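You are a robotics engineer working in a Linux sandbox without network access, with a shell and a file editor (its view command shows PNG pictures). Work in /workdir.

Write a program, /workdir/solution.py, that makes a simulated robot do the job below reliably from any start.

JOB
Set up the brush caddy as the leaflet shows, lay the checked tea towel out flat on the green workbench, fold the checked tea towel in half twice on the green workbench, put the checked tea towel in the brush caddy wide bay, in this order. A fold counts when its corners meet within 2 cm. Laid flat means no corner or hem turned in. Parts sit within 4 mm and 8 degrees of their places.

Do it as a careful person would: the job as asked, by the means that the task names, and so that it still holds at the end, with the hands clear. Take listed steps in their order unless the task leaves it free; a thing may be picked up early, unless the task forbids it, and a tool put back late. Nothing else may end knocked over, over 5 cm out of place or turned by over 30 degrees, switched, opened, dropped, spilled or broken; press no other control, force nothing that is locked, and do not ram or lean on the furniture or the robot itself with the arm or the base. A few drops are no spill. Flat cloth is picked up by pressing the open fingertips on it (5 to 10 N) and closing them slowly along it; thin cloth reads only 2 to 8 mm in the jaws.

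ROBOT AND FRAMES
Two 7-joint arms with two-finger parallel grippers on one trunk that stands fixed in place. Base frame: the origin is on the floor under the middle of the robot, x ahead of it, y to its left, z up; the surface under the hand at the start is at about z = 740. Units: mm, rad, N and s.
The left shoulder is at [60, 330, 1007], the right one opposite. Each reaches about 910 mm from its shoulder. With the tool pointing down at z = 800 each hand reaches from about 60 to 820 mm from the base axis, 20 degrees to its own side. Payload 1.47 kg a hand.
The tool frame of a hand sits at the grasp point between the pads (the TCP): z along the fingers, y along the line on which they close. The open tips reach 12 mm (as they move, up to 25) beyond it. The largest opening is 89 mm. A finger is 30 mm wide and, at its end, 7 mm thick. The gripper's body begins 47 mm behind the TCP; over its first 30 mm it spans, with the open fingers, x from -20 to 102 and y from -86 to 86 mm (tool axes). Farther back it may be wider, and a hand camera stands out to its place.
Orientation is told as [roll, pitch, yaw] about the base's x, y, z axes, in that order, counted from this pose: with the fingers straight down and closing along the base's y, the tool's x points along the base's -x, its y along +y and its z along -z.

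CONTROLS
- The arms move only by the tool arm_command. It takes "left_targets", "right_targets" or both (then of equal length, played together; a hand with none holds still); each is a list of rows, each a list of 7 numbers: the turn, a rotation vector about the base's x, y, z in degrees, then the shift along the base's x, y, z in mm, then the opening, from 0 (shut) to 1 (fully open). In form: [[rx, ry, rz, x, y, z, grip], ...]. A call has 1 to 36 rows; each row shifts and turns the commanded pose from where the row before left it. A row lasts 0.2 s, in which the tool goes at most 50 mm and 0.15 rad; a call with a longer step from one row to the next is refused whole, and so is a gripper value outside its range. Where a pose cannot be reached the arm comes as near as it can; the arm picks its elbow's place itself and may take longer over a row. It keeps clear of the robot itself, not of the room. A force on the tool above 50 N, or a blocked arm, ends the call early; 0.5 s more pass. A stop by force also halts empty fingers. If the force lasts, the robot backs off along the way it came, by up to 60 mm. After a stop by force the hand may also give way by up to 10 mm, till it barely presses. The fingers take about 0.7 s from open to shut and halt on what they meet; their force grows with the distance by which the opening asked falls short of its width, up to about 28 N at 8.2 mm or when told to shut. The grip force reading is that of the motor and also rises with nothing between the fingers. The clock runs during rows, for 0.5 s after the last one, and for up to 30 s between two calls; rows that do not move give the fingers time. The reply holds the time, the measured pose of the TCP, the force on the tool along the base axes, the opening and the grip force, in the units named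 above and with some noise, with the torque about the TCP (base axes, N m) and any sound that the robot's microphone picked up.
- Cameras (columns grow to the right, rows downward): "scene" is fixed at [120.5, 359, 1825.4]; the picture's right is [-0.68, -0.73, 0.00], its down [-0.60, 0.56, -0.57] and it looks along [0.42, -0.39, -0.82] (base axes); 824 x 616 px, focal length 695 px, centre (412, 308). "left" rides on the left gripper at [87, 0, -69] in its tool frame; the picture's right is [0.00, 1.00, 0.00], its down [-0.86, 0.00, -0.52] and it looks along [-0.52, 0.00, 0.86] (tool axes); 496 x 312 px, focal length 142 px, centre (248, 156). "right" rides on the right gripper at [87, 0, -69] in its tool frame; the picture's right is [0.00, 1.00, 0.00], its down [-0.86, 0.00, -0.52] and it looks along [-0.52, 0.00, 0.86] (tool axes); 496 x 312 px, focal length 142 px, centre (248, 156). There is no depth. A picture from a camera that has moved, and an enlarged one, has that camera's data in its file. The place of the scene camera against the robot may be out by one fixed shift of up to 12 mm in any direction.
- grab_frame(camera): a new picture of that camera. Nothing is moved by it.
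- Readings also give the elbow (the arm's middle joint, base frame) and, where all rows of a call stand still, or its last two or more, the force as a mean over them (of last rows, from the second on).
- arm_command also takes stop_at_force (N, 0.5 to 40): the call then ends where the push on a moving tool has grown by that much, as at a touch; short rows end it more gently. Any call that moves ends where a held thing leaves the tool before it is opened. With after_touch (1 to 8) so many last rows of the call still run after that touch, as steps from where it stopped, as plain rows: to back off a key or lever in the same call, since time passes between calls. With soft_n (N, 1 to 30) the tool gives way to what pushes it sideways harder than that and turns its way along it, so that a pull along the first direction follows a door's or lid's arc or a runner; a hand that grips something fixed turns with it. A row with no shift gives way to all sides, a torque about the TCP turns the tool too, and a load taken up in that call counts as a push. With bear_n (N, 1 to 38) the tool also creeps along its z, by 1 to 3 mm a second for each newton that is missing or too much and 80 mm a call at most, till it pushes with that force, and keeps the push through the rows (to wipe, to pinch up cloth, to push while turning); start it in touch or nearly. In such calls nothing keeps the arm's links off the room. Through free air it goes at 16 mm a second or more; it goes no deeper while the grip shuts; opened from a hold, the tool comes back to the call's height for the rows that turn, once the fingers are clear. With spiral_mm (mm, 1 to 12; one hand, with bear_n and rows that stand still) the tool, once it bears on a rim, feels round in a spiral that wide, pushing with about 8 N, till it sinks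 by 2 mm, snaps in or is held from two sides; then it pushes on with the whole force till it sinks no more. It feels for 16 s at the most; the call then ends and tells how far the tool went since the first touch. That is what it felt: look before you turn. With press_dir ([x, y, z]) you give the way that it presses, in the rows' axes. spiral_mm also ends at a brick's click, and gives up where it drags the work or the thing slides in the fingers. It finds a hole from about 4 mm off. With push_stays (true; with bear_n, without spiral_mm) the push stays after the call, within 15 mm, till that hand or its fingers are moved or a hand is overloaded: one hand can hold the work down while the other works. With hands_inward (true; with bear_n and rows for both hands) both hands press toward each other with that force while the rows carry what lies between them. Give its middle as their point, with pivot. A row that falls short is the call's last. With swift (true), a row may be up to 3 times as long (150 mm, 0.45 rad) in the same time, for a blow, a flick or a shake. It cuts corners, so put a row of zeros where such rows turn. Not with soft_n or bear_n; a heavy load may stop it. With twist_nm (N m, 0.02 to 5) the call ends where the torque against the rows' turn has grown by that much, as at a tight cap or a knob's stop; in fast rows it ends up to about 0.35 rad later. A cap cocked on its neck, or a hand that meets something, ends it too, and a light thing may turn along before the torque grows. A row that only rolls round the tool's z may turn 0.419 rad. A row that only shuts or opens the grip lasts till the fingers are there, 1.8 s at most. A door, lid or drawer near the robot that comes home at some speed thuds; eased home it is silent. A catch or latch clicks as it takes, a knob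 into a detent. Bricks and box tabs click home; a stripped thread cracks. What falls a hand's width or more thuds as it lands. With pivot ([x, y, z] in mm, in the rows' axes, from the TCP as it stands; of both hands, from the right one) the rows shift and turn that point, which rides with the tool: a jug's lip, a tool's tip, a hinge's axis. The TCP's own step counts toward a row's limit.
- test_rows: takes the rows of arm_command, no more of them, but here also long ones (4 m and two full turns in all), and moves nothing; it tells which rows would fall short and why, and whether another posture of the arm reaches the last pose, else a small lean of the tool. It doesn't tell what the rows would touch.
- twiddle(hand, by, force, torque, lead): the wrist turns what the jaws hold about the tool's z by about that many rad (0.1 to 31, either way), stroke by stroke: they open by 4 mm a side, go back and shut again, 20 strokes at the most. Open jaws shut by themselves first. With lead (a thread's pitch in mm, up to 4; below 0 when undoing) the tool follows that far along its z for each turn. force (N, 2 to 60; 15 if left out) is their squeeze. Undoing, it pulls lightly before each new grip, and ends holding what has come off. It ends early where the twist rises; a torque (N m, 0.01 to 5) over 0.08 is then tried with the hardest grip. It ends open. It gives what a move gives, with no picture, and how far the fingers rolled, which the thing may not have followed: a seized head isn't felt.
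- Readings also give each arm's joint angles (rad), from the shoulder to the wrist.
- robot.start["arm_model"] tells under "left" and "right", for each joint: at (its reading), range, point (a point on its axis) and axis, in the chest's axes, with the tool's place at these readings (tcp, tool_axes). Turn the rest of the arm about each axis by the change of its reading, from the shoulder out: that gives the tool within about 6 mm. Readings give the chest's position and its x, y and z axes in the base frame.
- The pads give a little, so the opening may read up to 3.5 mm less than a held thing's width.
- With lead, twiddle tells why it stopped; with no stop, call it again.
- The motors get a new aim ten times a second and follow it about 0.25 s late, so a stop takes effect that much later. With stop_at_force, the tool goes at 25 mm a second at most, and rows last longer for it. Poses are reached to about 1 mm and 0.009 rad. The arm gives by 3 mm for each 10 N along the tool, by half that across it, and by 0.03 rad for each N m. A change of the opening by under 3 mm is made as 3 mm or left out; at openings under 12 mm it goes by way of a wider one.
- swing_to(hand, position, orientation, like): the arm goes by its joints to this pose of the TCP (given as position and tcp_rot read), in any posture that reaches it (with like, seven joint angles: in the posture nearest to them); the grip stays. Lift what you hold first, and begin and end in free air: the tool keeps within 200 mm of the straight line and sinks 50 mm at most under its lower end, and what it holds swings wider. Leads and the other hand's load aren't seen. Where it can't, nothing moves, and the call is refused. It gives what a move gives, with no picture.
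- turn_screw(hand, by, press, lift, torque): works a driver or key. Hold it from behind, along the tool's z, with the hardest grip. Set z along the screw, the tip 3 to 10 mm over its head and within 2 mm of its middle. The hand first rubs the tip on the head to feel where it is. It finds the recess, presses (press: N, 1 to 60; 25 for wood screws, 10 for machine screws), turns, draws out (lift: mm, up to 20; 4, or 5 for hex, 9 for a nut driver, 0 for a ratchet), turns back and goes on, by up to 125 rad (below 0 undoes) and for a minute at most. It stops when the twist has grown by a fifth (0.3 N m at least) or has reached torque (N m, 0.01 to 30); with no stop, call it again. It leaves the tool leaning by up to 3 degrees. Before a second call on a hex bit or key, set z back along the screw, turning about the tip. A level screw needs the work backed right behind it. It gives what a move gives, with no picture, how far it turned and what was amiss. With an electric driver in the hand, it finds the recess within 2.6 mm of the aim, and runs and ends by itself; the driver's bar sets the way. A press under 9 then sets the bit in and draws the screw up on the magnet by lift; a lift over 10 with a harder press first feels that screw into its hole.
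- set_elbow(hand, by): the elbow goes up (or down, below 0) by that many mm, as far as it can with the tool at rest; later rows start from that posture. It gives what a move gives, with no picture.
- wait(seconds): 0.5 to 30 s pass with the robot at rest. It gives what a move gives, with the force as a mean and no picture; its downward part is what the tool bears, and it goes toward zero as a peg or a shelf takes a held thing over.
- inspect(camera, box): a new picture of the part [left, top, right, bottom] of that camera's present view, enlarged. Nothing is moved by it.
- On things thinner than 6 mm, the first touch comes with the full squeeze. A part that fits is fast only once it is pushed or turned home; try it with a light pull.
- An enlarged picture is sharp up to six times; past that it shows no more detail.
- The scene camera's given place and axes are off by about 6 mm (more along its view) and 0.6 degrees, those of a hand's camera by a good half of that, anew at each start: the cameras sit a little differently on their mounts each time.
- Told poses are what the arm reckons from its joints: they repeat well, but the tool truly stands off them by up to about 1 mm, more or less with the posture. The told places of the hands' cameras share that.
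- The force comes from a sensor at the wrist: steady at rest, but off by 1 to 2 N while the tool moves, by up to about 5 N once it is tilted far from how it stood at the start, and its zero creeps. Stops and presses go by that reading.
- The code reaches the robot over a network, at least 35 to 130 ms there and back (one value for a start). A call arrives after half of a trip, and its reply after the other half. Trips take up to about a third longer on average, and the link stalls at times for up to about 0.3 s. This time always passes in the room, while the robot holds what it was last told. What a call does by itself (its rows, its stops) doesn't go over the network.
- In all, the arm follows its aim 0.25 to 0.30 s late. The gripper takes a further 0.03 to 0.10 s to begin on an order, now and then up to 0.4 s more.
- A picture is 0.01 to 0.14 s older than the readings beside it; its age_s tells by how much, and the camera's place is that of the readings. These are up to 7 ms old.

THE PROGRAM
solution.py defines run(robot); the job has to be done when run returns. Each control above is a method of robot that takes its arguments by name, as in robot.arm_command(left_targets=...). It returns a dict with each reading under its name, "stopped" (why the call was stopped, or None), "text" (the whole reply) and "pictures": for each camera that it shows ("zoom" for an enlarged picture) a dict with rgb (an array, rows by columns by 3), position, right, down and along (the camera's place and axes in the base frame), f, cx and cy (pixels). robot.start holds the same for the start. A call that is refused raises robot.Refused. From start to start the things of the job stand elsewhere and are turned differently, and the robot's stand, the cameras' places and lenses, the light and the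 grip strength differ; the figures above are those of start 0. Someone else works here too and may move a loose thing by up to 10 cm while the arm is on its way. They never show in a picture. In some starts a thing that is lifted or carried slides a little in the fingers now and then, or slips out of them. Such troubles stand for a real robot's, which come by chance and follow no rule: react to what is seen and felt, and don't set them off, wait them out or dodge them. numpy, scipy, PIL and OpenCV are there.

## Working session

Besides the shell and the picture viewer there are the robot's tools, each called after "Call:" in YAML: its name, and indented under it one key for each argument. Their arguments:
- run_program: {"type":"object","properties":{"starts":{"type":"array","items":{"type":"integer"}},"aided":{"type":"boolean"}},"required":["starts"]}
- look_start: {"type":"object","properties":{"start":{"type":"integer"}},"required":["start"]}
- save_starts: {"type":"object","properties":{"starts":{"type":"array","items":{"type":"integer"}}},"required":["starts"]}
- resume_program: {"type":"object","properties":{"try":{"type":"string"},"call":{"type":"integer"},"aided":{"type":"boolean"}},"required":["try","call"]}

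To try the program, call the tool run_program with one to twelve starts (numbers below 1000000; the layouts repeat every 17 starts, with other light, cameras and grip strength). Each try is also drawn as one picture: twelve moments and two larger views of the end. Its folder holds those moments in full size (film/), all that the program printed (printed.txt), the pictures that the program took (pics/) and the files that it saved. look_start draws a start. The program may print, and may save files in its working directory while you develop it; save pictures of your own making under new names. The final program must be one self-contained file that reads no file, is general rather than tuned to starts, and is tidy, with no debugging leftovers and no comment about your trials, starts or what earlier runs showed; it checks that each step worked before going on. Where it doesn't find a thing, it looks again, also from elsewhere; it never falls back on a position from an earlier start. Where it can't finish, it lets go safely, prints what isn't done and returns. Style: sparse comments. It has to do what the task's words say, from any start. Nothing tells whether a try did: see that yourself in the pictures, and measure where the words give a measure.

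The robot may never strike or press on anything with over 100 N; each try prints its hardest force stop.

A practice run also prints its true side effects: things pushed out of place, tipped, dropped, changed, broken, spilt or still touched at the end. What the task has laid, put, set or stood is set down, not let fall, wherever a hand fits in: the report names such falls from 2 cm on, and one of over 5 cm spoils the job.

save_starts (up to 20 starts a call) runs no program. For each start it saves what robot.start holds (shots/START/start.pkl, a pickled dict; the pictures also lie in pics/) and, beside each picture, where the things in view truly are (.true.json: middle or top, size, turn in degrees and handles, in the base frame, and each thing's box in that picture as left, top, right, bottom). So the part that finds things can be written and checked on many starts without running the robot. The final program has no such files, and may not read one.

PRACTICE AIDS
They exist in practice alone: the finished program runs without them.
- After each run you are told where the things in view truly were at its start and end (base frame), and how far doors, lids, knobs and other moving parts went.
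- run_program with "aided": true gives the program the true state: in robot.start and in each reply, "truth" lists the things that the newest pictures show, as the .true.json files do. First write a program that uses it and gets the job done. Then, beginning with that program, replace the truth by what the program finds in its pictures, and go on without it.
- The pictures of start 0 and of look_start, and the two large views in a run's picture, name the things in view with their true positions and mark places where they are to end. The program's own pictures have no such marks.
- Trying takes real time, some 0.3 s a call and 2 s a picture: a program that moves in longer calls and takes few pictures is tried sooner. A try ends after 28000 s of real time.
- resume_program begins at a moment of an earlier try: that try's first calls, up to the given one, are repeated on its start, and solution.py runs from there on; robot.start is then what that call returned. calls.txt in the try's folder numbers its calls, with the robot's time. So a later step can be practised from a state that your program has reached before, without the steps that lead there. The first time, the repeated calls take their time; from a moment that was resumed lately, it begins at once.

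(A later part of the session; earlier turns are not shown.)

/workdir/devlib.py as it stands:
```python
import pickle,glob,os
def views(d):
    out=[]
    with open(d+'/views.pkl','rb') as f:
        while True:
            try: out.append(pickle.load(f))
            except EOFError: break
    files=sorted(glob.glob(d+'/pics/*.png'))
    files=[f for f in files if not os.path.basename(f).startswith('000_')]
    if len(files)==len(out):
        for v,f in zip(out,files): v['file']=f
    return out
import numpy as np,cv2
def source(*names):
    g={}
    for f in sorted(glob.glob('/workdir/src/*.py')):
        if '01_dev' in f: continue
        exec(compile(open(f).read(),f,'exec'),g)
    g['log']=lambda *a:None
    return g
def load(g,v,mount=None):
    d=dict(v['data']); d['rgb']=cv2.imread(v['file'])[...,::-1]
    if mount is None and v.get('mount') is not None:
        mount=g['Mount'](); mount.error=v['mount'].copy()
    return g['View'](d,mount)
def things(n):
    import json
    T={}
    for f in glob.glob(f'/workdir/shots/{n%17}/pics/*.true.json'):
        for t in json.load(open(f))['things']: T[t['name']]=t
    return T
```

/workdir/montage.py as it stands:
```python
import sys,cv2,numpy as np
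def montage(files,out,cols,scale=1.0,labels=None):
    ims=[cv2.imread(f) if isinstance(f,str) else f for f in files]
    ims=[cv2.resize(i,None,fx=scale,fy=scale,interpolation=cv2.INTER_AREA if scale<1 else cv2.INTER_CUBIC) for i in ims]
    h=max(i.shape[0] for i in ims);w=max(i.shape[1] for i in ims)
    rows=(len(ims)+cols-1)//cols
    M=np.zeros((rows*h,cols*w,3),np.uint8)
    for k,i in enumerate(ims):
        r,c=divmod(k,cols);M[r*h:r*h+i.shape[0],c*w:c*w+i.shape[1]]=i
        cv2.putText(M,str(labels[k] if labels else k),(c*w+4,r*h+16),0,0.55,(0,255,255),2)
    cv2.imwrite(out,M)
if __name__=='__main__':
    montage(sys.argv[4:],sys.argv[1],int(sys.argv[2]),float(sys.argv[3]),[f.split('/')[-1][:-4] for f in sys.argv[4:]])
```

Call:
run_program:
  starts: [18,19,21,22,24,26,27,28,29,30,31,32]
  aided: true

```text
start 18: the program ran to its end; ended at 55 s after 49 calls; force stops 0; side effects: none; picture: runs/025_start18/film.png
truly, at the start (base frame, mm): brush caddy middle [334.0, -55.0, 760.0], turned -93.0 degrees; caddy handle middle [581.0, -160.0, 791.0], turned -90.0 degrees; red tube middle [493.0, -33.0, 783.0], turned -90.0 degrees; red stencil brush middle [547.0, -83.0, 811.0], turned -90.0 degrees; paste stick middle [503.0, -136.0, 787.0], turned -90.0 degrees; yellow tube middle [493.0, -83.0, 783.0], turned -90.0 degrees; yellow stencil brush middle [547.0, 17.0, 811.0], turned -90.0 degrees; paste stick middle [547.0, -209.0, 787.0], turned -32.0 degrees; blue tube middle [627.0, 70.0, 754.0], turned -51.0 degrees; blue stencil brush middle [547.0, -33.0, 811.0], turned -90.0 degrees; paste stick middle [527.0, -301.0, 752.0], turned -179.0 degrees; checked tea towel middle [369.0, -456.0, 766.0], its own corners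 [[366.0, -346.0, 741.0], [330.0, -458.0, 742.0], [370.0, -567.0, 741.0], [374.0, -387.0, 781.0]], 18% lying open; green workbench top [598.0, -348.0, 740.0], turned -90.0 degrees; brush caddy wide bay top [337.0, 0.0, 748.0], turned -93.0 degrees; brush board middle [533.0, -108.0, 758.0], turned -90.0 degrees; small yellow t-shirt middle [469.0, 387.0, 772.0], its own corners (two of the hem, then the upper outer ends) [[378.0, 357.0, 746.0], [465.0, 349.0, 742.0], [543.0, 316.0, 743.0], [437.0, 482.0, 741.0]], the middle of its top edge [558.0, 433.0, 747.0], 23% lying open
truly, at the end (base frame, mm): brush caddy middle [334.0, -55.0, 760.0], turned -93.0 degrees; caddy handle middle [581.0, -160.0, 791.0], turned -90.0 degrees; red tube middle [493.0, -33.0, 783.0], turned -90.0 degrees; red stencil brush middle [547.0, -83.0, 811.0], turned -90.0 degrees; paste stick middle [503.0, -136.0, 787.0], turned -90.0 degrees; yellow tube middle [493.0, -83.0, 783.0], turned -90.0 degrees; yellow stencil brush middle [547.0, 17.0, 811.0], turned -90.0 degrees; paste stick middle [547.0, -209.0, 787.0], turned -32.0 degrees; blue tube middle [627.0, 70.0, 754.0], turned -51.0 degrees; blue stencil brush middle [547.0, -33.0, 811.0], turned -90.0 degrees; paste stick middle [527.0, -301.0, 752.0], turned -179.0 degrees; checked tea towel middle [369.0, -456.0, 766.0], its own corners [[366.0, -346.0, 741.0], [330.0, -458.0, 742.0], [370.0, -567.0, 741.0], [374.0, -387.0, 781.0]], 18% lying open; green workbench top [598.0, -348.0, 740.0], turned -90.0 degrees; brush caddy wide bay top [337.0, 0.0, 748.0], turned -93.0 degrees; brush board middle [533.0, -108.0, 758.0], turned -90.0 degrees; small yellow t-shirt middle [469.0, 387.0, 772.0], its own corners (two of the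 hem, then the upper outer ends) [[378.0, 357.0, 746.0], [465.0, 349.0, 742.0], [543.0, 316.0, 743.0], [437.0, 482.0, 741.0]], the middle of its top edge [558.0, 433.0, 747.0], 23% lying open

start 19: the program ran to its end; ended at 58 s after 49 calls; force stops 0; side effects: none; picture: runs/025_start19/film.png
truly, at the start (base frame, mm): brush caddy middle [332.0, -84.0, 760.0], turned -94.0 degrees; caddy handle middle [583.0, -126.0, 791.0], turned -88.0 degrees; red tube middle [491.0, -3.0, 783.0], turned -88.0 degrees; red stencil brush middle [546.0, -51.0, 811.0], turned -88.0 degrees; paste stick middle [515.0, -102.0, 787.0], turned -134.0 degrees; yellow tube middle [492.0, -53.0, 783.0], turned -88.0 degrees; yellow stencil brush middle [543.0, 49.0, 811.0], turned -88.0 degrees; paste stick middle [506.0, -157.0, 787.0], turned -88.0 degrees; blue tube middle [647.0, 35.0, 754.0], turned -89.0 degrees; blue stencil brush middle [545.0, -1.0, 811.0], turned -88.0 degrees; paste stick middle [473.0, -315.0, 781.0], turned -117.0 degrees; checked tea towel middle [397.0, -476.0, 761.0], its own corners [[375.0, -360.0, 741.0], [356.0, -478.0, 741.0], [386.0, -593.0, 741.0], [409.0, -405.0, 761.0]], 20% lying open; green workbench top [598.0, -348.0, 740.0], turned -90.0 degrees; brush caddy wide bay top [336.0, -29.0, 748.0], turned -94.0 degrees; brush board middle [533.0, -76.0, 758.0], turned -88.0 degrees; small yellow t-shirt middle [469.0, 387.0, 772.0], its own corners (two of the hem, then the upper outer ends) [[378.0, 357.0, 746.0], [465.0, 349.0, 742.0], [543.0, 316.0, 743.0], [437.0, 482.0, 741.0]], the middle of its top edge [558.0, 433.0, 747.0], 23% lying open
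truly, at the end (base frame, mm): brush caddy middle [332.0, -84.0, 760.0], turned -94.0 degrees; caddy handle middle [583.0, -126.0, 791.0], turned -88.0 degrees; red tube middle [491.0, -3.0, 783.0], turned -88.0 degrees; red stencil brush middle [546.0, -51.0, 811.0], turned -88.0 degrees; paste stick middle [515.0, -102.0, 787.0], turned -134.0 degrees; yellow tube middle [492.0, -53.0, 783.0], turned -88.0 degrees; yellow stencil brush middle [543.0, 49.0, 811.0], turned -88.0 degrees; paste stick middle [506.0, -157.0, 787.0], turned -88.0 degrees; blue tube middle [647.0, 35.0, 754.0], turned -89.0 degrees; blue stencil brush middle [545.0, -1.0, 811.0], turned -88.0 degrees; paste stick middle [473.0, -315.0, 781.0], turned -117.0 degrees; checked tea towel middle [397.0, -476.0, 761.0], its own corners [[375.0, -360.0, 741.0], [356.0, -478.0, 741.0], [386.0, -593.0, 741.0], [409.0, -405.0, 761.0]], 20% lying open; green workbench top [598.0, -348.0, 740.0], turned -90.0 degrees; brush caddy wide bay top [336.0, -29.0, 748.0], turned -94.0 degrees; small yellow t-shirt middle [469.0, 387.0, 772.0], its own corners (two of the hem, then the upper outer ends) [[378.0, 357.0, 746.0], [465.0, 349.0, 742.0], [543.0, 316.0, 743.0], [437.0, 482.0, 741.0]], the middle of its top edge [558.0, 433.0, 747.0], 23% lying open; brush board middle [533.0, -76.0, 758.0], turned -88.0 degrees

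start 21: the program ran to its end; ended at 56 s after 49 calls; force stops 0; side effects: none; picture: runs/025_start21/film.png
truly, at the start (base frame, mm): brush caddy middle [385.0, -44.0, 760.0], turned -87.0 degrees; caddy handle middle [638.0, -50.0, 791.0], turned -91.0 degrees; red tube middle [553.0, 78.0, 783.0], turned -91.0 degrees; red stencil brush middle [606.0, 27.0, 811.0], turned -91.0 degrees; paste stick middle [567.0, -82.0, 787.0], turned 87.0 degrees; yellow tube middle [552.0, 28.0, 783.0], turned -91.0 degrees; yellow stencil brush middle [608.0, 127.0, 811.0], turned -91.0 degrees; paste stick middle [598.0, -132.0, 787.0], turned -86.0 degrees; blue tube middle [652.0, 114.0, 783.0], turned -35.0 degrees; blue stencil brush middle [607.0, 77.0, 811.0], turned -91.0 degrees; paste stick middle [546.0, -270.0, 781.0], turned -51.0 degrees; checked tea towel middle [530.0, -431.0, 764.0], its own corners [[520.0, -322.0, 741.0], [489.0, -436.0, 741.0], [532.0, -534.0, 741.0], [507.0, -369.0, 771.0]], 16% lying open; green workbench top [648.0, -248.0, 740.0], turned -90.0 degrees; brush caddy wide bay top [383.0, 11.0, 748.0], turned -87.0 degrees; brush board middle [592.0, 3.0, 758.0], turned -91.0 degrees; small yellow t-shirt middle [519.0, 487.0, 772.0], its own corners (two of the hem, then the upper outer ends) [[428.0, 457.0, 746.0], [515.0, 449.0, 742.0], [593.0, 416.0, 743.0], [487.0, 582.0, 741.0]], the middle of its top edge [608.0, 533.0, 747.0], 23% lying open
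truly, at the end (base frame, mm): brush caddy middle [385.0, -44.0, 760.0], turned -87.0 degrees; caddy handle middle [638.0, -50.0, 791.0], turned -91.0 degrees; red tube middle [553.0, 78.0, 783.0], turned -91.0 degrees; red stencil brush middle [606.0, 27.0, 811.0], turned -91.0 degrees; paste stick middle [567.0, -82.0, 787.0], turned 87.0 degrees; yellow tube middle [552.0, 28.0, 783.0], turned -91.0 degrees; yellow stencil brush middle [608.0, 127.0, 811.0], turned -91.0 degrees; paste stick middle [598.0, -132.0, 787.0], turned -86.0 degrees; blue tube middle [652.0, 114.0, 783.0], turned -35.0 degrees; blue stencil brush middle [607.0, 77.0, 811.0], turned -91.0 degrees; paste stick middle [546.0, -270.0, 781.0], turned -51.0 degrees; checked tea towel middle [530.0, -431.0, 764.0], its own corners [[520.0, -322.0, 741.0], [489.0, -436.0, 741.0], [532.0, -534.0, 741.0], [507.0, -369.0, 771.0]], 16% lying open; green workbench top [648.0, -248.0, 740.0], turned -90.0 degrees; brush caddy wide bay top [383.0, 11.0, 748.0], turned -87.0 degrees; brush board middle [592.0, 3.0, 758.0], turned -91.0 degrees; small yellow t-shirt middle [519.0, 487.0, 772.0], its own corners (two of the hem, then the upper outer ends) [[428.0, 457.0, 746.0], [515.0, 449.0, 742.0], [593.0, 416.0, 743.0], [487.0, 582.0, 741.0]], the middle of its top edge [608.0, 533.0, 747.0], 23% lying open

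start 22: the program ran to its end; ended at 54 s after 49 calls; force stops 0; side effects: none; picture: runs/025_start22/film.png
truly, at the start (base frame, mm): brush caddy middle [375.0, -221.0, 760.0], turned -86.0 degrees; caddy handle middle [631.0, -273.0, 791.0], turned -89.0 degrees; red tube middle [646.0, -4.0, 754.0], turned 152.0 degrees; red stencil brush middle [596.0, -197.0, 811.0], turned -89.0 degrees; paste stick middle [553.0, -250.0, 787.0], turned -89.0 degrees; yellow tube middle [542.0, -197.0, 783.0], turned -89.0 degrees; yellow stencil brush middle [595.0, -97.0, 811.0], turned -89.0 degrees; paste stick middle [598.0, -298.0, 787.0], turned 150.0 degrees; blue tube middle [541.0, -97.0, 783.0], turned -89.0 degrees; blue stencil brush middle [596.0, -147.0, 811.0], turned -89.0 degrees; paste stick middle [576.0, -416.0, 781.0], turned 14.0 degrees; checked tea towel middle [465.0, -587.0, 763.0], its own corners [[423.0, -467.0, 741.0], [415.0, -575.0, 741.0], [473.0, -690.0, 741.0], [453.0, -535.0, 774.0]], 19% lying open; green workbench top [648.0, -448.0, 740.0], turned -90.0 degrees; brush caddy wide bay top [371.0, -166.0, 748.0], turned -86.0 degrees; brush board middle [582.0, -222.0, 758.0], turned -89.0 degrees; caddy leaflet middle [825.0, -377.0, 873.0], turned -98.0 degrees
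truly, at the end (base frame, mm): brush caddy middle [375.0, -221.0, 760.0], turned -86.0 degrees; caddy handle middle [631.0, -273.0, 791.0], turned -89.0 degrees; red tube middle [646.0, -4.0, 754.0], turned 152.0 degrees; red stencil brush middle [596.0, -197.0, 811.0], turned -89.0 degrees; paste stick middle [553.0, -250.0, 787.0], turned -89.0 degrees; yellow tube middle [542.0, -197.0, 783.0], turned -89.0 degrees; yellow stencil brush middle [595.0, -97.0, 811.0], turned -89.0 degrees; paste stick middle [598.0, -298.0, 787.0], turned 150.0 degrees; blue tube middle [541.0, -97.0, 783.0], turned -89.0 degrees; blue stencil brush middle [596.0, -147.0, 811.0], turned -89.0 degrees; paste stick middle [576.0, -416.0, 781.0], turned 14.0 degrees; checked tea towel middle [465.0, -587.0, 763.0], its own corners [[423.0, -467.0, 741.0], [415.0, -575.0, 741.0], [473.0, -690.0, 741.0], [453.0, -535.0, 774.0]], 19% lying open; green workbench top [648.0, -448.0, 740.0], turned -90.0 degrees; brush caddy wide bay top [371.0, -166.0, 748.0], turned -86.0 degrees; brush board middle [582.0, -222.0, 758.0], turned -89.0 degrees; small yellow t-shirt middle [519.0, 287.0, 772.0], its own corners (two of the hem, then the upper outer ends) [[428.0, 257.0, 746.0], [515.0, 249.0, 742.0], [593.0, 216.0, 743.0], [487.0, 382.0, 741.0]], the middle of its top edge [608.0, 333.0, 747.0], 23% lying open

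start 24: the program ran to its end; ended at 49 s after 49 calls; force stops 0; side effects: none; picture: runs/025_start24/film.png
truly, at the start (base frame, mm): brush caddy middle [371.0, -101.0, 761.0], turned -92.0 degrees; caddy handle middle [633.0, -91.0, 791.0], turned -88.0 degrees; red tube middle [637.0, 95.0, 783.0], turned -5.0 degrees; red stencil brush middle [596.0, -16.0, 811.0], turned -88.0 degrees; paste stick middle [529.0, -87.0, 787.0], turned -86.0 degrees; yellow tube middle [542.0, -18.0, 783.0], turned -88.0 degrees; yellow stencil brush middle [592.0, 84.0, 811.0], turned -88.0 degrees; paste stick middle [597.0, -88.0, 787.0], turned 92.0 degrees; blue tube middle [538.0, 82.0, 783.0], turned -88.0 degrees; blue stencil brush middle [594.0, 34.0, 811.0], turned -88.0 degrees; paste stick middle [543.0, -276.0, 781.0], turned 168.0 degrees; checked tea towel middle [437.0, -358.0, 763.0], its own corners [[466.0, -254.0, 740.0], [409.0, -360.0, 741.0], [436.0, -458.0, 741.0], [380.0, -380.0, 753.0]], 16% lying open; green workbench top [648.0, -298.0, 740.0], turned -90.0 degrees; brush caddy wide bay top [373.0, -46.0, 749.0], turned -92.0 degrees; small yellow t-shirt middle [519.0, 437.0, 772.0], its own corners (two of the hem, then the upper outer ends) [[428.0, 407.0, 746.0], [515.0, 399.0, 742.0], [593.0, 366.0, 743.0], [487.0, 532.0, 741.0]], the middle of its top edge [608.0, 483.0, 747.0], 23% lying open; brush board middle [583.0, -41.0, 758.0], turned -88.0 degrees
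truly, at the end (base frame, mm): brush caddy middle [371.0, -101.0, 761.0], turned -92.0 degrees; caddy handle middle [633.0, -91.0, 791.0], turned -88.0 degrees; red tube middle [637.0, 95.0, 783.0], turned -5.0 degrees; red stencil brush middle [596.0, -16.0, 811.0], turned -88.0 degrees; paste stick middle [529.0, -87.0, 787.0], turned -86.0 degrees; yellow tube middle [542.0, -18.0, 783.0], turned -88.0 degrees; yellow stencil brush middle [592.0, 84.0, 811.0], turned -88.0 degrees; paste stick middle [597.0, -88.0, 787.0], turned 92.0 degrees; blue tube middle [538.0, 82.0, 783.0], turned -88.0 degrees; blue stencil brush middle [594.0, 34.0, 811.0], turned -88.0 degrees; paste stick middle [543.0, -276.0, 781.0], turned 168.0 degrees; checked tea towel middle [437.0, -358.0, 763.0], its own corners [[466.0, -254.0, 740.0], [409.0, -360.0, 741.0], [436.0, -458.0, 741.0], [380.0, -380.0, 753.0]], 16% lying open; green workbench top [648.0, -298.0, 740.0], turned -90.0 degrees; brush caddy wide bay top [373.0, -46.0, 749.0], turned -92.0 degrees; brush board middle [583.0, -41.0, 758.0], turned -88.0 degrees; caddy leaflet middle [821.0, -213.0, 873.0], turned -80.0 degrees

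start 26: the program ran to its end; ended at 54 s after 49 calls; force stops 0; side effects: none; picture: runs/025_start26/film.png
truly, at the start (base frame, mm): brush caddy middle [355.0, -79.0, 760.0], turned -90.0 degrees; caddy handle middle [583.0, -126.0, 791.0], turned -91.0 degrees; red tube middle [497.0, 2.0, 783.0], turned -91.0 degrees; red stencil brush middle [550.0, -49.0, 811.0], turned -91.0 degrees; paste stick middle [543.0, -93.0, 787.0], turned -36.0 degrees; yellow tube middle [659.0, 51.0, 754.0], turned 97.0 degrees; yellow stencil brush middle [552.0, 51.0, 811.0], turned -91.0 degrees; paste stick middle [516.0, -152.0, 787.0], turned -177.0 degrees; blue tube middle [498.0, 52.0, 783.0], turned -91.0 degrees; blue stencil brush middle [551.0, 1.0, 811.0], turned -91.0 degrees; paste stick middle [513.0, -305.0, 781.0], turned 42.0 degrees; checked tea towel middle [446.0, -494.0, 761.0], its own corners [[427.0, -380.0, 741.0], [399.0, -489.0, 741.0], [426.0, -610.0, 741.0], [468.0, -442.0, 744.0]], 21% lying open; green workbench top [598.0, -348.0, 740.0], turned -90.0 degrees; brush caddy wide bay top [354.0, -24.0, 748.0], turned -90.0 degrees; brush board middle [536.0, -74.0, 758.0], turned -91.0 degrees; caddy leaflet middle [752.0, -260.0, 873.0], turned -89.0 degrees
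truly, at the end (base frame, mm): brush caddy middle [355.0, -79.0, 760.0], turned -90.0 degrees; caddy handle middle [583.0, -126.0, 791.0], turned -91.0 degrees; red tube middle [497.0, 2.0, 783.0], turned -91.0 degrees; red stencil brush middle [550.0, -49.0, 811.0], turned -91.0 degrees; paste stick middle [543.0, -93.0, 787.0], turned -36.0 degrees; yellow tube middle [659.0, 51.0, 754.0], turned 97.0 degrees; yellow stencil brush middle [552.0, 51.0, 811.0], turned -91.0 degrees; paste stick middle [516.0, -152.0, 787.0], turned -177.0 degrees; blue tube middle [498.0, 52.0, 783.0], turned -91.0 degrees; blue stencil brush middle [551.0, 1.0, 811.0], turned -91.0 degrees; paste stick middle [513.0, -305.0, 781.0], turned 42.0 degrees; checked tea towel middle [446.0, -494.0, 761.0], its own corners [[427.0, -380.0, 741.0], [399.0, -489.0, 741.0], [426.0, -610.0, 741.0], [468.0, -442.0, 744.0]], 21% lying open; green workbench top [598.0, -348.0, 740.0], turned -90.0 degrees; brush caddy wide bay top [354.0, -24.0, 748.0], turned -90.0 degrees; small yellow t-shirt middle [469.0, 387.0, 772.0], its own corners (two of the hem, then the upper outer ends) [[378.0, 357.0, 746.0], [465.0, 348.0, 742.0], [544.0, 316.0, 743.0], [437.0, 482.0, 741.0]], the middle of its top edge [558.0, 433.0, 747.0], 23% lying open; brush board middle [536.0, -74.0, 758.0], turned -91.0 degrees

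start 27: the program ran to its end; ended at 56 s after 49 calls; force stops 0; side effects: none; picture: runs/025_start27/film.png
truly, at the start (base frame, mm): brush caddy middle [330.0, -152.0, 760.0], turned -88.0 degrees; caddy handle middle [581.0, -210.0, 791.0], turned -90.0 degrees; red tube middle [540.0, -183.0, 783.0], turned -33.0 degrees; red stencil brush middle [547.0, -133.0, 811.0], turned -90.0 degrees; paste stick middle [586.0, -17.0, 787.0], turned 156.0 degrees; yellow tube middle [652.0, -35.0, 754.0], turned 95.0 degrees; yellow stencil brush middle [547.0, -33.0, 811.0], turned -90.0 degrees; paste stick middle [503.0, -238.0, 787.0], turned -90.0 degrees; blue tube middle [493.0, -33.0, 783.0], turned -90.0 degrees; blue stencil brush middle [547.0, -83.0, 811.0], turned -90.0 degrees; paste stick middle [517.0, -416.0, 781.0], turned 28.0 degrees; checked tea towel middle [475.0, -541.0, 763.0], its own corners [[434.0, -424.0, 741.0], [423.0, -546.0, 741.0], [454.0, -649.0, 743.0], [475.0, -495.0, 777.0]], 21% lying open; green workbench top [598.0, -398.0, 740.0], turned -90.0 degrees; brush caddy wide bay top [327.0, -97.0, 748.0], turned -88.0 degrees; brush board middle [533.0, -158.0, 758.0], turned -90.0 degrees; small yellow t-shirt middle [469.0, 337.0, 772.0], its own corners (two of the hem, then the upper outer ends) [[378.0, 307.0, 746.0], [465.0, 299.0, 742.0], [543.0, 266.0, 743.0], [437.0, 432.0, 741.0]], the middle of its top edge [558.0, 383.0, 747.0], 23% lying open
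truly, at the end (base frame, mm): brush caddy middle [330.0, -152.0, 760.0], turned -88.0 degrees; caddy handle middle [581.0, -210.0, 791.0], turned -90.0 degrees; red tube middle [540.0, -183.0, 783.0], turned -33.0 degrees; red stencil brush middle [547.0, -133.0, 811.0], turned -90.0 degrees; paste stick middle [586.0, -17.0, 787.0], turned 156.0 degrees; yellow tube middle [652.0, -35.0, 754.0], turned 95.0 degrees; yellow stencil brush middle [547.0, -33.0, 811.0], turned -90.0 degrees; paste stick middle [503.0, -238.0, 787.0], turned -90.0 degrees; blue tube middle [493.0, -33.0, 783.0], turned -90.0 degrees; blue stencil brush middle [547.0, -83.0, 811.0], turned -90.0 degrees; paste stick middle [517.0, -416.0, 781.0], turned 28.0 degrees; checked tea towel middle [475.0, -541.0, 763.0], its own corners [[434.0, -424.0, 741.0], [423.0, -546.0, 741.0], [454.0, -649.0, 743.0], [475.0, -495.0, 777.0]], 21% lying open; green workbench top [598.0, -398.0, 740.0], turned -90.0 degrees; brush caddy wide bay top [327.0, -97.0, 748.0], turned -88.0 degrees; brush board middle [533.0, -158.0, 758.0], turned -90.0 degrees; small yellow t-shirt middle [469.0, 337.0, 772.0], its own corners (two of the hem, then the upper outer ends) [[378.0, 307.0, 746.0], [465.0, 299.0, 742.0], [543.0, 266.0, 743.0], [437.0, 432.0, 741.0]], the middle of its top edge [558.0, 383.0, 747.0], 23% lying open

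start 28: the program ran to its end; ended at 51 s after 49 calls; force stops 0; side effects: none; picture: runs/025_start28/film.png
truly, at the start (base frame, mm): brush caddy middle [396.0, -109.0, 760.0], turned -88.0 degrees; caddy handle middle [634.0, -103.0, 791.0], turned -89.0 degrees; red tube middle [544.0, 23.0, 783.0], turned -89.0 degrees; red stencil brush middle [599.0, -26.0, 811.0], turned -89.0 degrees; paste stick middle [687.0, 77.0, 752.0], turned -89.0 degrees; yellow tube middle [598.0, -85.0, 783.0], turned -102.0 degrees; yellow stencil brush middle [598.0, 74.0, 811.0], turned -89.0 degrees; paste stick middle [565.0, -179.0, 787.0], turned 67.0 degrees; blue tube middle [638.0, 22.0, 783.0], turned 175.0 degrees; blue stencil brush middle [598.0, 24.0, 811.0], turned -89.0 degrees; paste stick middle [574.0, -301.0, 781.0], turned 4.0 degrees; checked tea towel middle [485.0, -482.0, 761.0], its own corners [[488.0, -373.0, 741.0], [441.0, -456.0, 741.0], [450.0, -579.0, 742.0], [487.0, -431.0, 774.0]], 20% lying open; green workbench top [648.0, -298.0, 740.0], turned -90.0 degrees; brush caddy wide bay top [393.0, -54.0, 748.0], turned -88.0 degrees; brush board middle [586.0, -51.0, 758.0], turned -89.0 degrees; small yellow t-shirt middle [519.0, 437.0, 772.0], its own corners (two of the hem, then the upper outer ends) [[428.0, 407.0, 746.0], [515.0, 398.0, 742.0], [594.0, 366.0, 743.0], [487.0, 532.0, 741.0]], the middle of its top edge [608.0, 483.0, 747.0], 23% lying open
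truly, at the end (base frame, mm): brush caddy middle [396.0, -109.0, 760.0], turned -88.0 degrees; caddy handle middle [634.0, -103.0, 791.0], turned -89.0 degrees; red tube middle [544.0, 23.0, 783.0], turned -89.0 degrees; red stencil brush middle [599.0, -26.0, 811.0], turned -89.0 degrees; paste stick middle [687.0, 77.0, 752.0], turned -89.0 degrees; yellow tube middle [598.0, -85.0, 783.0], turned -102.0 degrees; yellow stencil brush middle [598.0, 74.0, 811.0], turned -89.0 degrees; paste stick middle [565.0, -179.0, 787.0], turned 67.0 degrees; blue tube middle [638.0, 22.0, 783.0], turned 175.0 degrees; blue stencil brush middle [598.0, 24.0, 811.0], turned -89.0 degrees; paste stick middle [574.0, -301.0, 781.0], turned 4.0 degrees; checked tea towel middle [485.0, -482.0, 761.0], its own corners [[488.0, -373.0, 741.0], [441.0, -456.0, 741.0], [450.0, -579.0, 742.0], [487.0, -431.0, 774.0]], 20% lying open; green workbench top [648.0, -298.0, 740.0], turned -90.0 degrees; brush caddy wide bay top [393.0, -54.0, 748.0], turned -88.0 degrees; brush board middle [586.0, -51.0, 758.0], turned -89.0 degrees; small yellow t-shirt middle [519.0, 437.0, 772.0], its own corners (two of the hem, then the upper outer ends) [[428.0, 407.0, 746.0], [515.0, 398.0, 742.0], [594.0, 366.0, 743.0], [487.0, 532.0, 741.0]], the middle of its top edge [608.0, 483.0, 747.0], 23% lying open

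start 29: the program ran to its end; ended at 50 s after 49 calls; force stops 0; side effects: none; picture: runs/025_start29/film.png
truly, at the start (base frame, mm): brush caddy middle [326.0, 20.0, 760.0], turned -90.0 degrees; caddy handle middle [574.0, -73.0, 791.0], turned -89.0 degrees; red tube middle [522.0, -38.0, 783.0], turned 165.0 degrees; red stencil brush middle [539.0, 3.0, 811.0], turned -89.0 degrees; paste stick middle [517.0, -97.0, 787.0], turned 75.0 degrees; yellow tube middle [577.0, 118.0, 783.0], turned 94.0 degrees; yellow stencil brush middle [538.0, 103.0, 811.0], turned -89.0 degrees; paste stick middle [539.0, -162.0, 787.0], turned 27.0 degrees; blue tube middle [514.0, 183.0, 754.0], turned 177.0 degrees; blue stencil brush middle [538.0, 53.0, 811.0], turned -89.0 degrees; paste stick middle [451.0, -207.0, 781.0], turned -74.0 degrees; checked tea towel middle [430.0, -387.0, 764.0], its own corners [[405.0, -274.0, 741.0], [386.0, -383.0, 741.0], [425.0, -487.0, 741.0], [416.0, -331.0, 779.0]], 18% lying open; green workbench top [598.0, -248.0, 740.0], turned -90.0 degrees; brush caddy wide bay top [326.0, 75.0, 748.0], turned -90.0 degrees; brush board middle [525.0, -22.0, 758.0], turned -89.0 degrees; caddy leaflet middle [782.0, -228.0, 873.0], turned -91.0 degrees
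truly, at the end (base frame, mm): brush caddy middle [326.0, 20.0, 760.0], turned -90.0 degrees; caddy handle middle [574.0, -73.0, 791.0], turned -89.0 degrees; red tube middle [522.0, -38.0, 783.0], turned 165.0 degrees; red stencil brush middle [539.0, 3.0, 811.0], turned -89.0 degrees; paste stick middle [517.0, -97.0, 787.0], turned 75.0 degrees; yellow tube middle [577.0, 118.0, 783.0], turned 94.0 degrees; yellow stencil brush middle [538.0, 103.0, 811.0], turned -89.0 degrees; paste stick middle [539.0, -162.0, 787.0], turned 27.0 degrees; blue tube middle [514.0, 183.0, 754.0], turned 177.0 degrees; blue stencil brush middle [538.0, 53.0, 811.0], turned -89.0 degrees; paste stick middle [451.0, -207.0, 781.0], turned -74.0 degrees; checked tea towel middle [430.0, -387.0, 764.0], its own corners [[405.0, -274.0, 741.0], [386.0, -383.0, 741.0], [425.0, -487.0, 741.0], [416.0, -331.0, 779.0]], 18% lying open; green workbench top [598.0, -248.0, 740.0], turned -90.0 degrees; brush caddy wide bay top [326.0, 75.0, 748.0], turned -90.0 degrees; brush board middle [525.0, -22.0, 758.0], turned -89.0 degrees; small yellow t-shirt middle [469.0, 487.0, 772.0], its own corners (two of the hem, then the upper outer ends) [[378.0, 457.0, 746.0], [465.0, 449.0, 742.0], [543.0, 416.0, 743.0], [437.0, 582.0, 741.0]], the middle of its top edge [558.0, 533.0, 747.0], 23% lying open

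start 30: the program ran to its end; ended at 64 s after 49 calls; force stops 0; side effects: none; picture: runs/025_start30/film.png
truly, at the start (base frame, mm): brush caddy middle [430.0, -126.0, 760.0], turned 87.0 degrees; caddy handle middle [681.0, -160.0, 791.0], turned -90.0 degrees; red tube middle [593.0, -33.0, 783.0], turned -90.0 degrees; red stencil brush middle [647.0, -83.0, 811.0], turned -90.0 degrees; paste stick middle [576.0, -111.0, 787.0], turned -172.0 degrees; yellow tube middle [647.0, -231.0, 783.0], turned -91.0 degrees; yellow stencil brush middle [647.0, 17.0, 811.0], turned -90.0 degrees; paste stick middle [581.0, -224.0, 787.0], turned 119.0 degrees; blue tube middle [593.0, 17.0, 783.0], turned -90.0 degrees; blue stencil brush middle [647.0, -33.0, 811.0], turned -90.0 degrees; paste stick middle [603.0, -383.0, 781.0], turned 27.0 degrees; checked tea towel middle [566.0, -444.0, 762.0], its own corners [[559.0, -327.0, 741.0], [524.0, -436.0, 741.0], [550.0, -545.0, 741.0], [552.0, -392.0, 774.0]], 18% lying open; green workbench top [698.0, -348.0, 740.0], turned -90.0 degrees; brush caddy wide bay top [427.0, -181.0, 748.0], turned 87.0 degrees; small yellow t-shirt middle [569.0, 387.0, 772.0], its own corners (two of the hem, then the upper outer ends) [[478.0, 357.0, 746.0], [565.0, 349.0, 742.0], [643.0, 316.0, 743.0], [537.0, 482.0, 741.0]], the middle of its top edge [658.0, 433.0, 747.0], 23% lying open; brush board middle [633.0, -108.0, 758.0], turned -90.0 degrees
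truly, at the end (base frame, mm): brush caddy middle [430.0, -126.0, 760.0], turned 87.0 degrees; caddy handle middle [681.0, -160.0, 791.0], turned -90.0 degrees; red tube middle [593.0, -33.0, 783.0], turned -90.0 degrees; red stencil brush middle [647.0, -83.0, 811.0], turned -90.0 degrees; paste stick middle [576.0, -111.0, 787.0], turned -172.0 degrees; yellow tube middle [647.0, -231.0, 783.0], turned -91.0 degrees; yellow stencil brush middle [647.0, 17.0, 811.0], turned -90.0 degrees; paste stick middle [581.0, -224.0, 787.0], turned 119.0 degrees; blue tube middle [593.0, 17.0, 783.0], turned -90.0 degrees; blue stencil brush middle [647.0, -33.0, 811.0], turned -90.0 degrees; paste stick middle [603.0, -383.0, 781.0], turned 27.0 degrees; checked tea towel middle [566.0, -444.0, 762.0], its own corners [[559.0, -327.0, 741.0], [524.0, -436.0, 741.0], [550.0, -545.0, 741.0], [552.0, -392.0, 774.0]], 18% lying open; green workbench top [698.0, -348.0, 740.0], turned -90.0 degrees; brush caddy wide bay top [427.0, -181.0, 748.0], turned 87.0 degrees; brush board middle [633.0, -108.0, 758.0], turned -90.0 degrees; small yellow t-shirt middle [569.0, 387.0, 772.0], its own corners (two of the hem, then the upper outer ends) [[478.0, 357.0, 746.0], [565.0, 349.0, 742.0], [643.0, 316.0, 743.0], [537.0, 482.0, 741.0]], the middle of its top edge [658.0, 433.0, 747.0], 23% lying open

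start 31: the program ran to its end; ended at 54 s after 49 calls; force stops 0; side effects: none; picture: runs/025_start31/film.png
truly, at the start (base frame, mm): brush caddy middle [431.0, -206.0, 760.0], turned -87.0 degrees; caddy handle middle [689.0, -199.0, 791.0], turned -91.0 degrees; red tube middle [603.0, -70.0, 783.0], turned -91.0 degrees; red stencil brush middle [656.0, -121.0, 811.0], turned -91.0 degrees; paste stick middle [651.0, -292.0, 787.0], turned -180.0 degrees; yellow tube middle [602.0, -120.0, 783.0], turned -91.0 degrees; yellow stencil brush middle [658.0, -21.0, 811.0], turned -91.0 degrees; paste stick middle [610.0, -225.0, 787.0], turned -91.0 degrees; blue tube middle [604.0, -20.0, 783.0], turned -91.0 degrees; blue stencil brush middle [657.0, -71.0, 811.0], turned -91.0 degrees; paste stick middle [610.0, -337.0, 752.0], turned -175.0 degrees; checked tea towel middle [594.0, -505.0, 760.0], its own corners [[564.0, -395.0, 741.0], [547.0, -505.0, 741.0], [591.0, -603.0, 741.0], [581.0, -440.0, 764.0]], 19% lying open; green workbench top [698.0, -398.0, 740.0], turned -90.0 degrees; brush caddy wide bay top [428.0, -151.0, 748.0], turned -87.0 degrees; brush board middle [642.0, -146.0, 758.0], turned -91.0 degrees; small yellow t-shirt middle [569.0, 337.0, 772.0], its own corners (two of the hem, then the upper outer ends) [[478.0, 307.0, 746.0], [565.0, 299.0, 742.0], [643.0, 266.0, 743.0], [537.0, 432.0, 741.0]], the middle of its top edge [658.0, 383.0, 747.0], 23% lying open
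truly, at the end (base frame, mm): brush caddy middle [431.0, -206.0, 760.0], turned -87.0 degrees; caddy handle middle [689.0, -199.0, 791.0], turned -91.0 degrees; red tube middle [603.0, -70.0, 783.0], turned -91.0 degrees; red stencil brush middle [656.0, -121.0, 811.0], turned -91.0 degrees; paste stick middle [651.0, -292.0, 787.0], turned -180.0 degrees; yellow tube middle [602.0, -120.0, 783.0], turned -91.0 degrees; yellow stencil brush middle [658.0, -21.0, 811.0], turned -91.0 degrees; paste stick middle [610.0, -225.0, 787.0], turned -91.0 degrees; blue tube middle [604.0, -20.0, 783.0], turned -91.0 degrees; blue stencil brush middle [657.0, -71.0, 811.0], turned -91.0 degrees; paste stick middle [610.0, -337.0, 752.0], turned -175.0 degrees; checked tea towel middle [594.0, -505.0, 760.0], its own corners [[564.0, -395.0, 741.0], [547.0, -505.0, 741.0], [591.0, -603.0, 741.0], [581.0, -440.0, 764.0]], 19% lying open; green workbench top [698.0, -398.0, 740.0], turned -90.0 degrees; brush caddy wide bay top [428.0, -151.0, 748.0], turned -87.0 degrees; brush board middle [642.0, -146.0, 758.0], turned -91.0 degrees; small yellow t-shirt middle [569.0, 337.0, 772.0], its own corners (two of the hem, then the upper outer ends) [[478.0, 307.0, 746.0], [565.0, 299.0, 742.0], [643.0, 266.0, 743.0], [537.0, 432.0, 741.0]], the middle of its top edge [658.0, 383.0, 747.0], 23% lying open

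start 32: the program ran to its end; ended at 57 s after 49 calls; force stops 0; side effects: none; picture: runs/025_start32/film.png
truly, at the start (base frame, mm): brush caddy middle [335.0, -107.0, 760.0], turned -85.0 degrees; caddy handle middle [581.0, -210.0, 791.0], turned -90.0 degrees; red tube middle [493.0, -83.0, 783.0], turned -90.0 degrees; red stencil brush middle [547.0, -133.0, 811.0], turned -90.0 degrees; paste stick middle [503.0, -186.0, 787.0], turned -90.0 degrees; yellow tube middle [493.0, -133.0, 783.0], turned -90.0 degrees; yellow stencil brush middle [547.0, -33.0, 811.0], turned -90.0 degrees; paste stick middle [526.0, -267.0, 787.0], turned -132.0 degrees; blue tube middle [493.0, -33.0, 783.0], turned -90.0 degrees; blue stencil brush middle [547.0, -83.0, 811.0], turned -90.0 degrees; paste stick middle [491.0, -461.0, 781.0], turned -45.0 degrees; checked tea towel middle [427.0, -458.0, 767.0], its own corners [[428.0, -340.0, 741.0], [414.0, -465.0, 741.0], [470.0, -546.0, 741.0], [354.0, -422.0, 743.0]], 19% lying open; green workbench top [598.0, -398.0, 740.0], turned -90.0 degrees; brush caddy wide bay top [330.0, -53.0, 748.0], turned -85.0 degrees; small yellow t-shirt middle [469.0, 337.0, 772.0], its own corners (two of the hem, then the upper outer ends) [[378.0, 307.0, 746.0], [465.0, 299.0, 742.0], [543.0, 266.0, 743.0], [437.0, 432.0, 741.0]], the middle of its top edge [558.0, 383.0, 747.0], 23% lying open; brush board middle [533.0, -158.0, 758.0], turned -90.0 degrees
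truly, at the end (base frame, mm): brush caddy middle [335.0, -107.0, 760.0], turned -85.0 degrees; caddy handle middle [581.0, -210.0, 791.0], turned -90.0 degrees; red tube middle [493.0, -83.0, 783.0], turned -90.0 degrees; red stencil brush middle [547.0, -133.0, 811.0], turned -90.0 degrees; paste stick middle [503.0, -186.0, 787.0], turned -90.0 degrees; yellow tube middle [493.0, -133.0, 783.0], turned -90.0 degrees; yellow stencil brush middle [547.0, -33.0, 811.0], turned -90.0 degrees; paste stick middle [526.0, -267.0, 787.0], turned -132.0 degrees; blue tube middle [493.0, -33.0, 783.0], turned -90.0 degrees; blue stencil brush middle [547.0, -83.0, 811.0], turned -90.0 degrees; paste stick middle [491.0, -461.0, 781.0], turned -45.0 degrees; checked tea towel middle [427.0, -458.0, 767.0], its own corners [[428.0, -340.0, 741.0], [414.0, -465.0, 741.0], [470.0, -546.0, 741.0], [354.0, -422.0, 743.0]], 19% lying open; green workbench top [598.0, -398.0, 740.0], turned -90.0 degrees; brush caddy wide bay top [330.0, -53.0, 748.0], turned -85.0 degrees; brush board middle [533.0, -158.0, 758.0], turned -90.0 degrees; small yellow t-shirt middle [469.0, 337.0, 772.0], its own corners (two of the hem, then the upper outer ends) [[378.0, 307.0, 746.0], [465.0, 299.0, 742.0], [543.0, 266.0, 743.0], [437.0, 432.0, 741.0]], the middle of its top edge [558.0, 383.0, 747.0], 23% lying open
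```

```bash
cd /workdir; cat > tmp/w.py <<'E'
import sys,glob; sys.path.insert(0,'/workdir')
import devlib,cv2,numpy as np
from montage import montage
ims=[];lab=[]
for d in sorted(glob.glob('runs/025_*')):
    V=devlib.views(d)
    t=[cv2.imread(v['file']) for v in V if v['tag']=='wideR2'][:4]
    ims.append(np.hstack([np.vstack([t[0][:299],t[1]]),np.vstack([t[2][:299],t[3]])])); lab.append(d[-2:])
montage(ims,'tmp/a.png',3,0.62,lab)
ims=[cv2.imread([v for v in devlib.views(d) if v['tag']=='leaf'][0]['file']) for d in sorted(glob.glob('runs/025_*'))]
montage(ims,'tmp/b.png',4,0.8,lab)
E
python3 tmp/w.py
```

```text
(no output)
```

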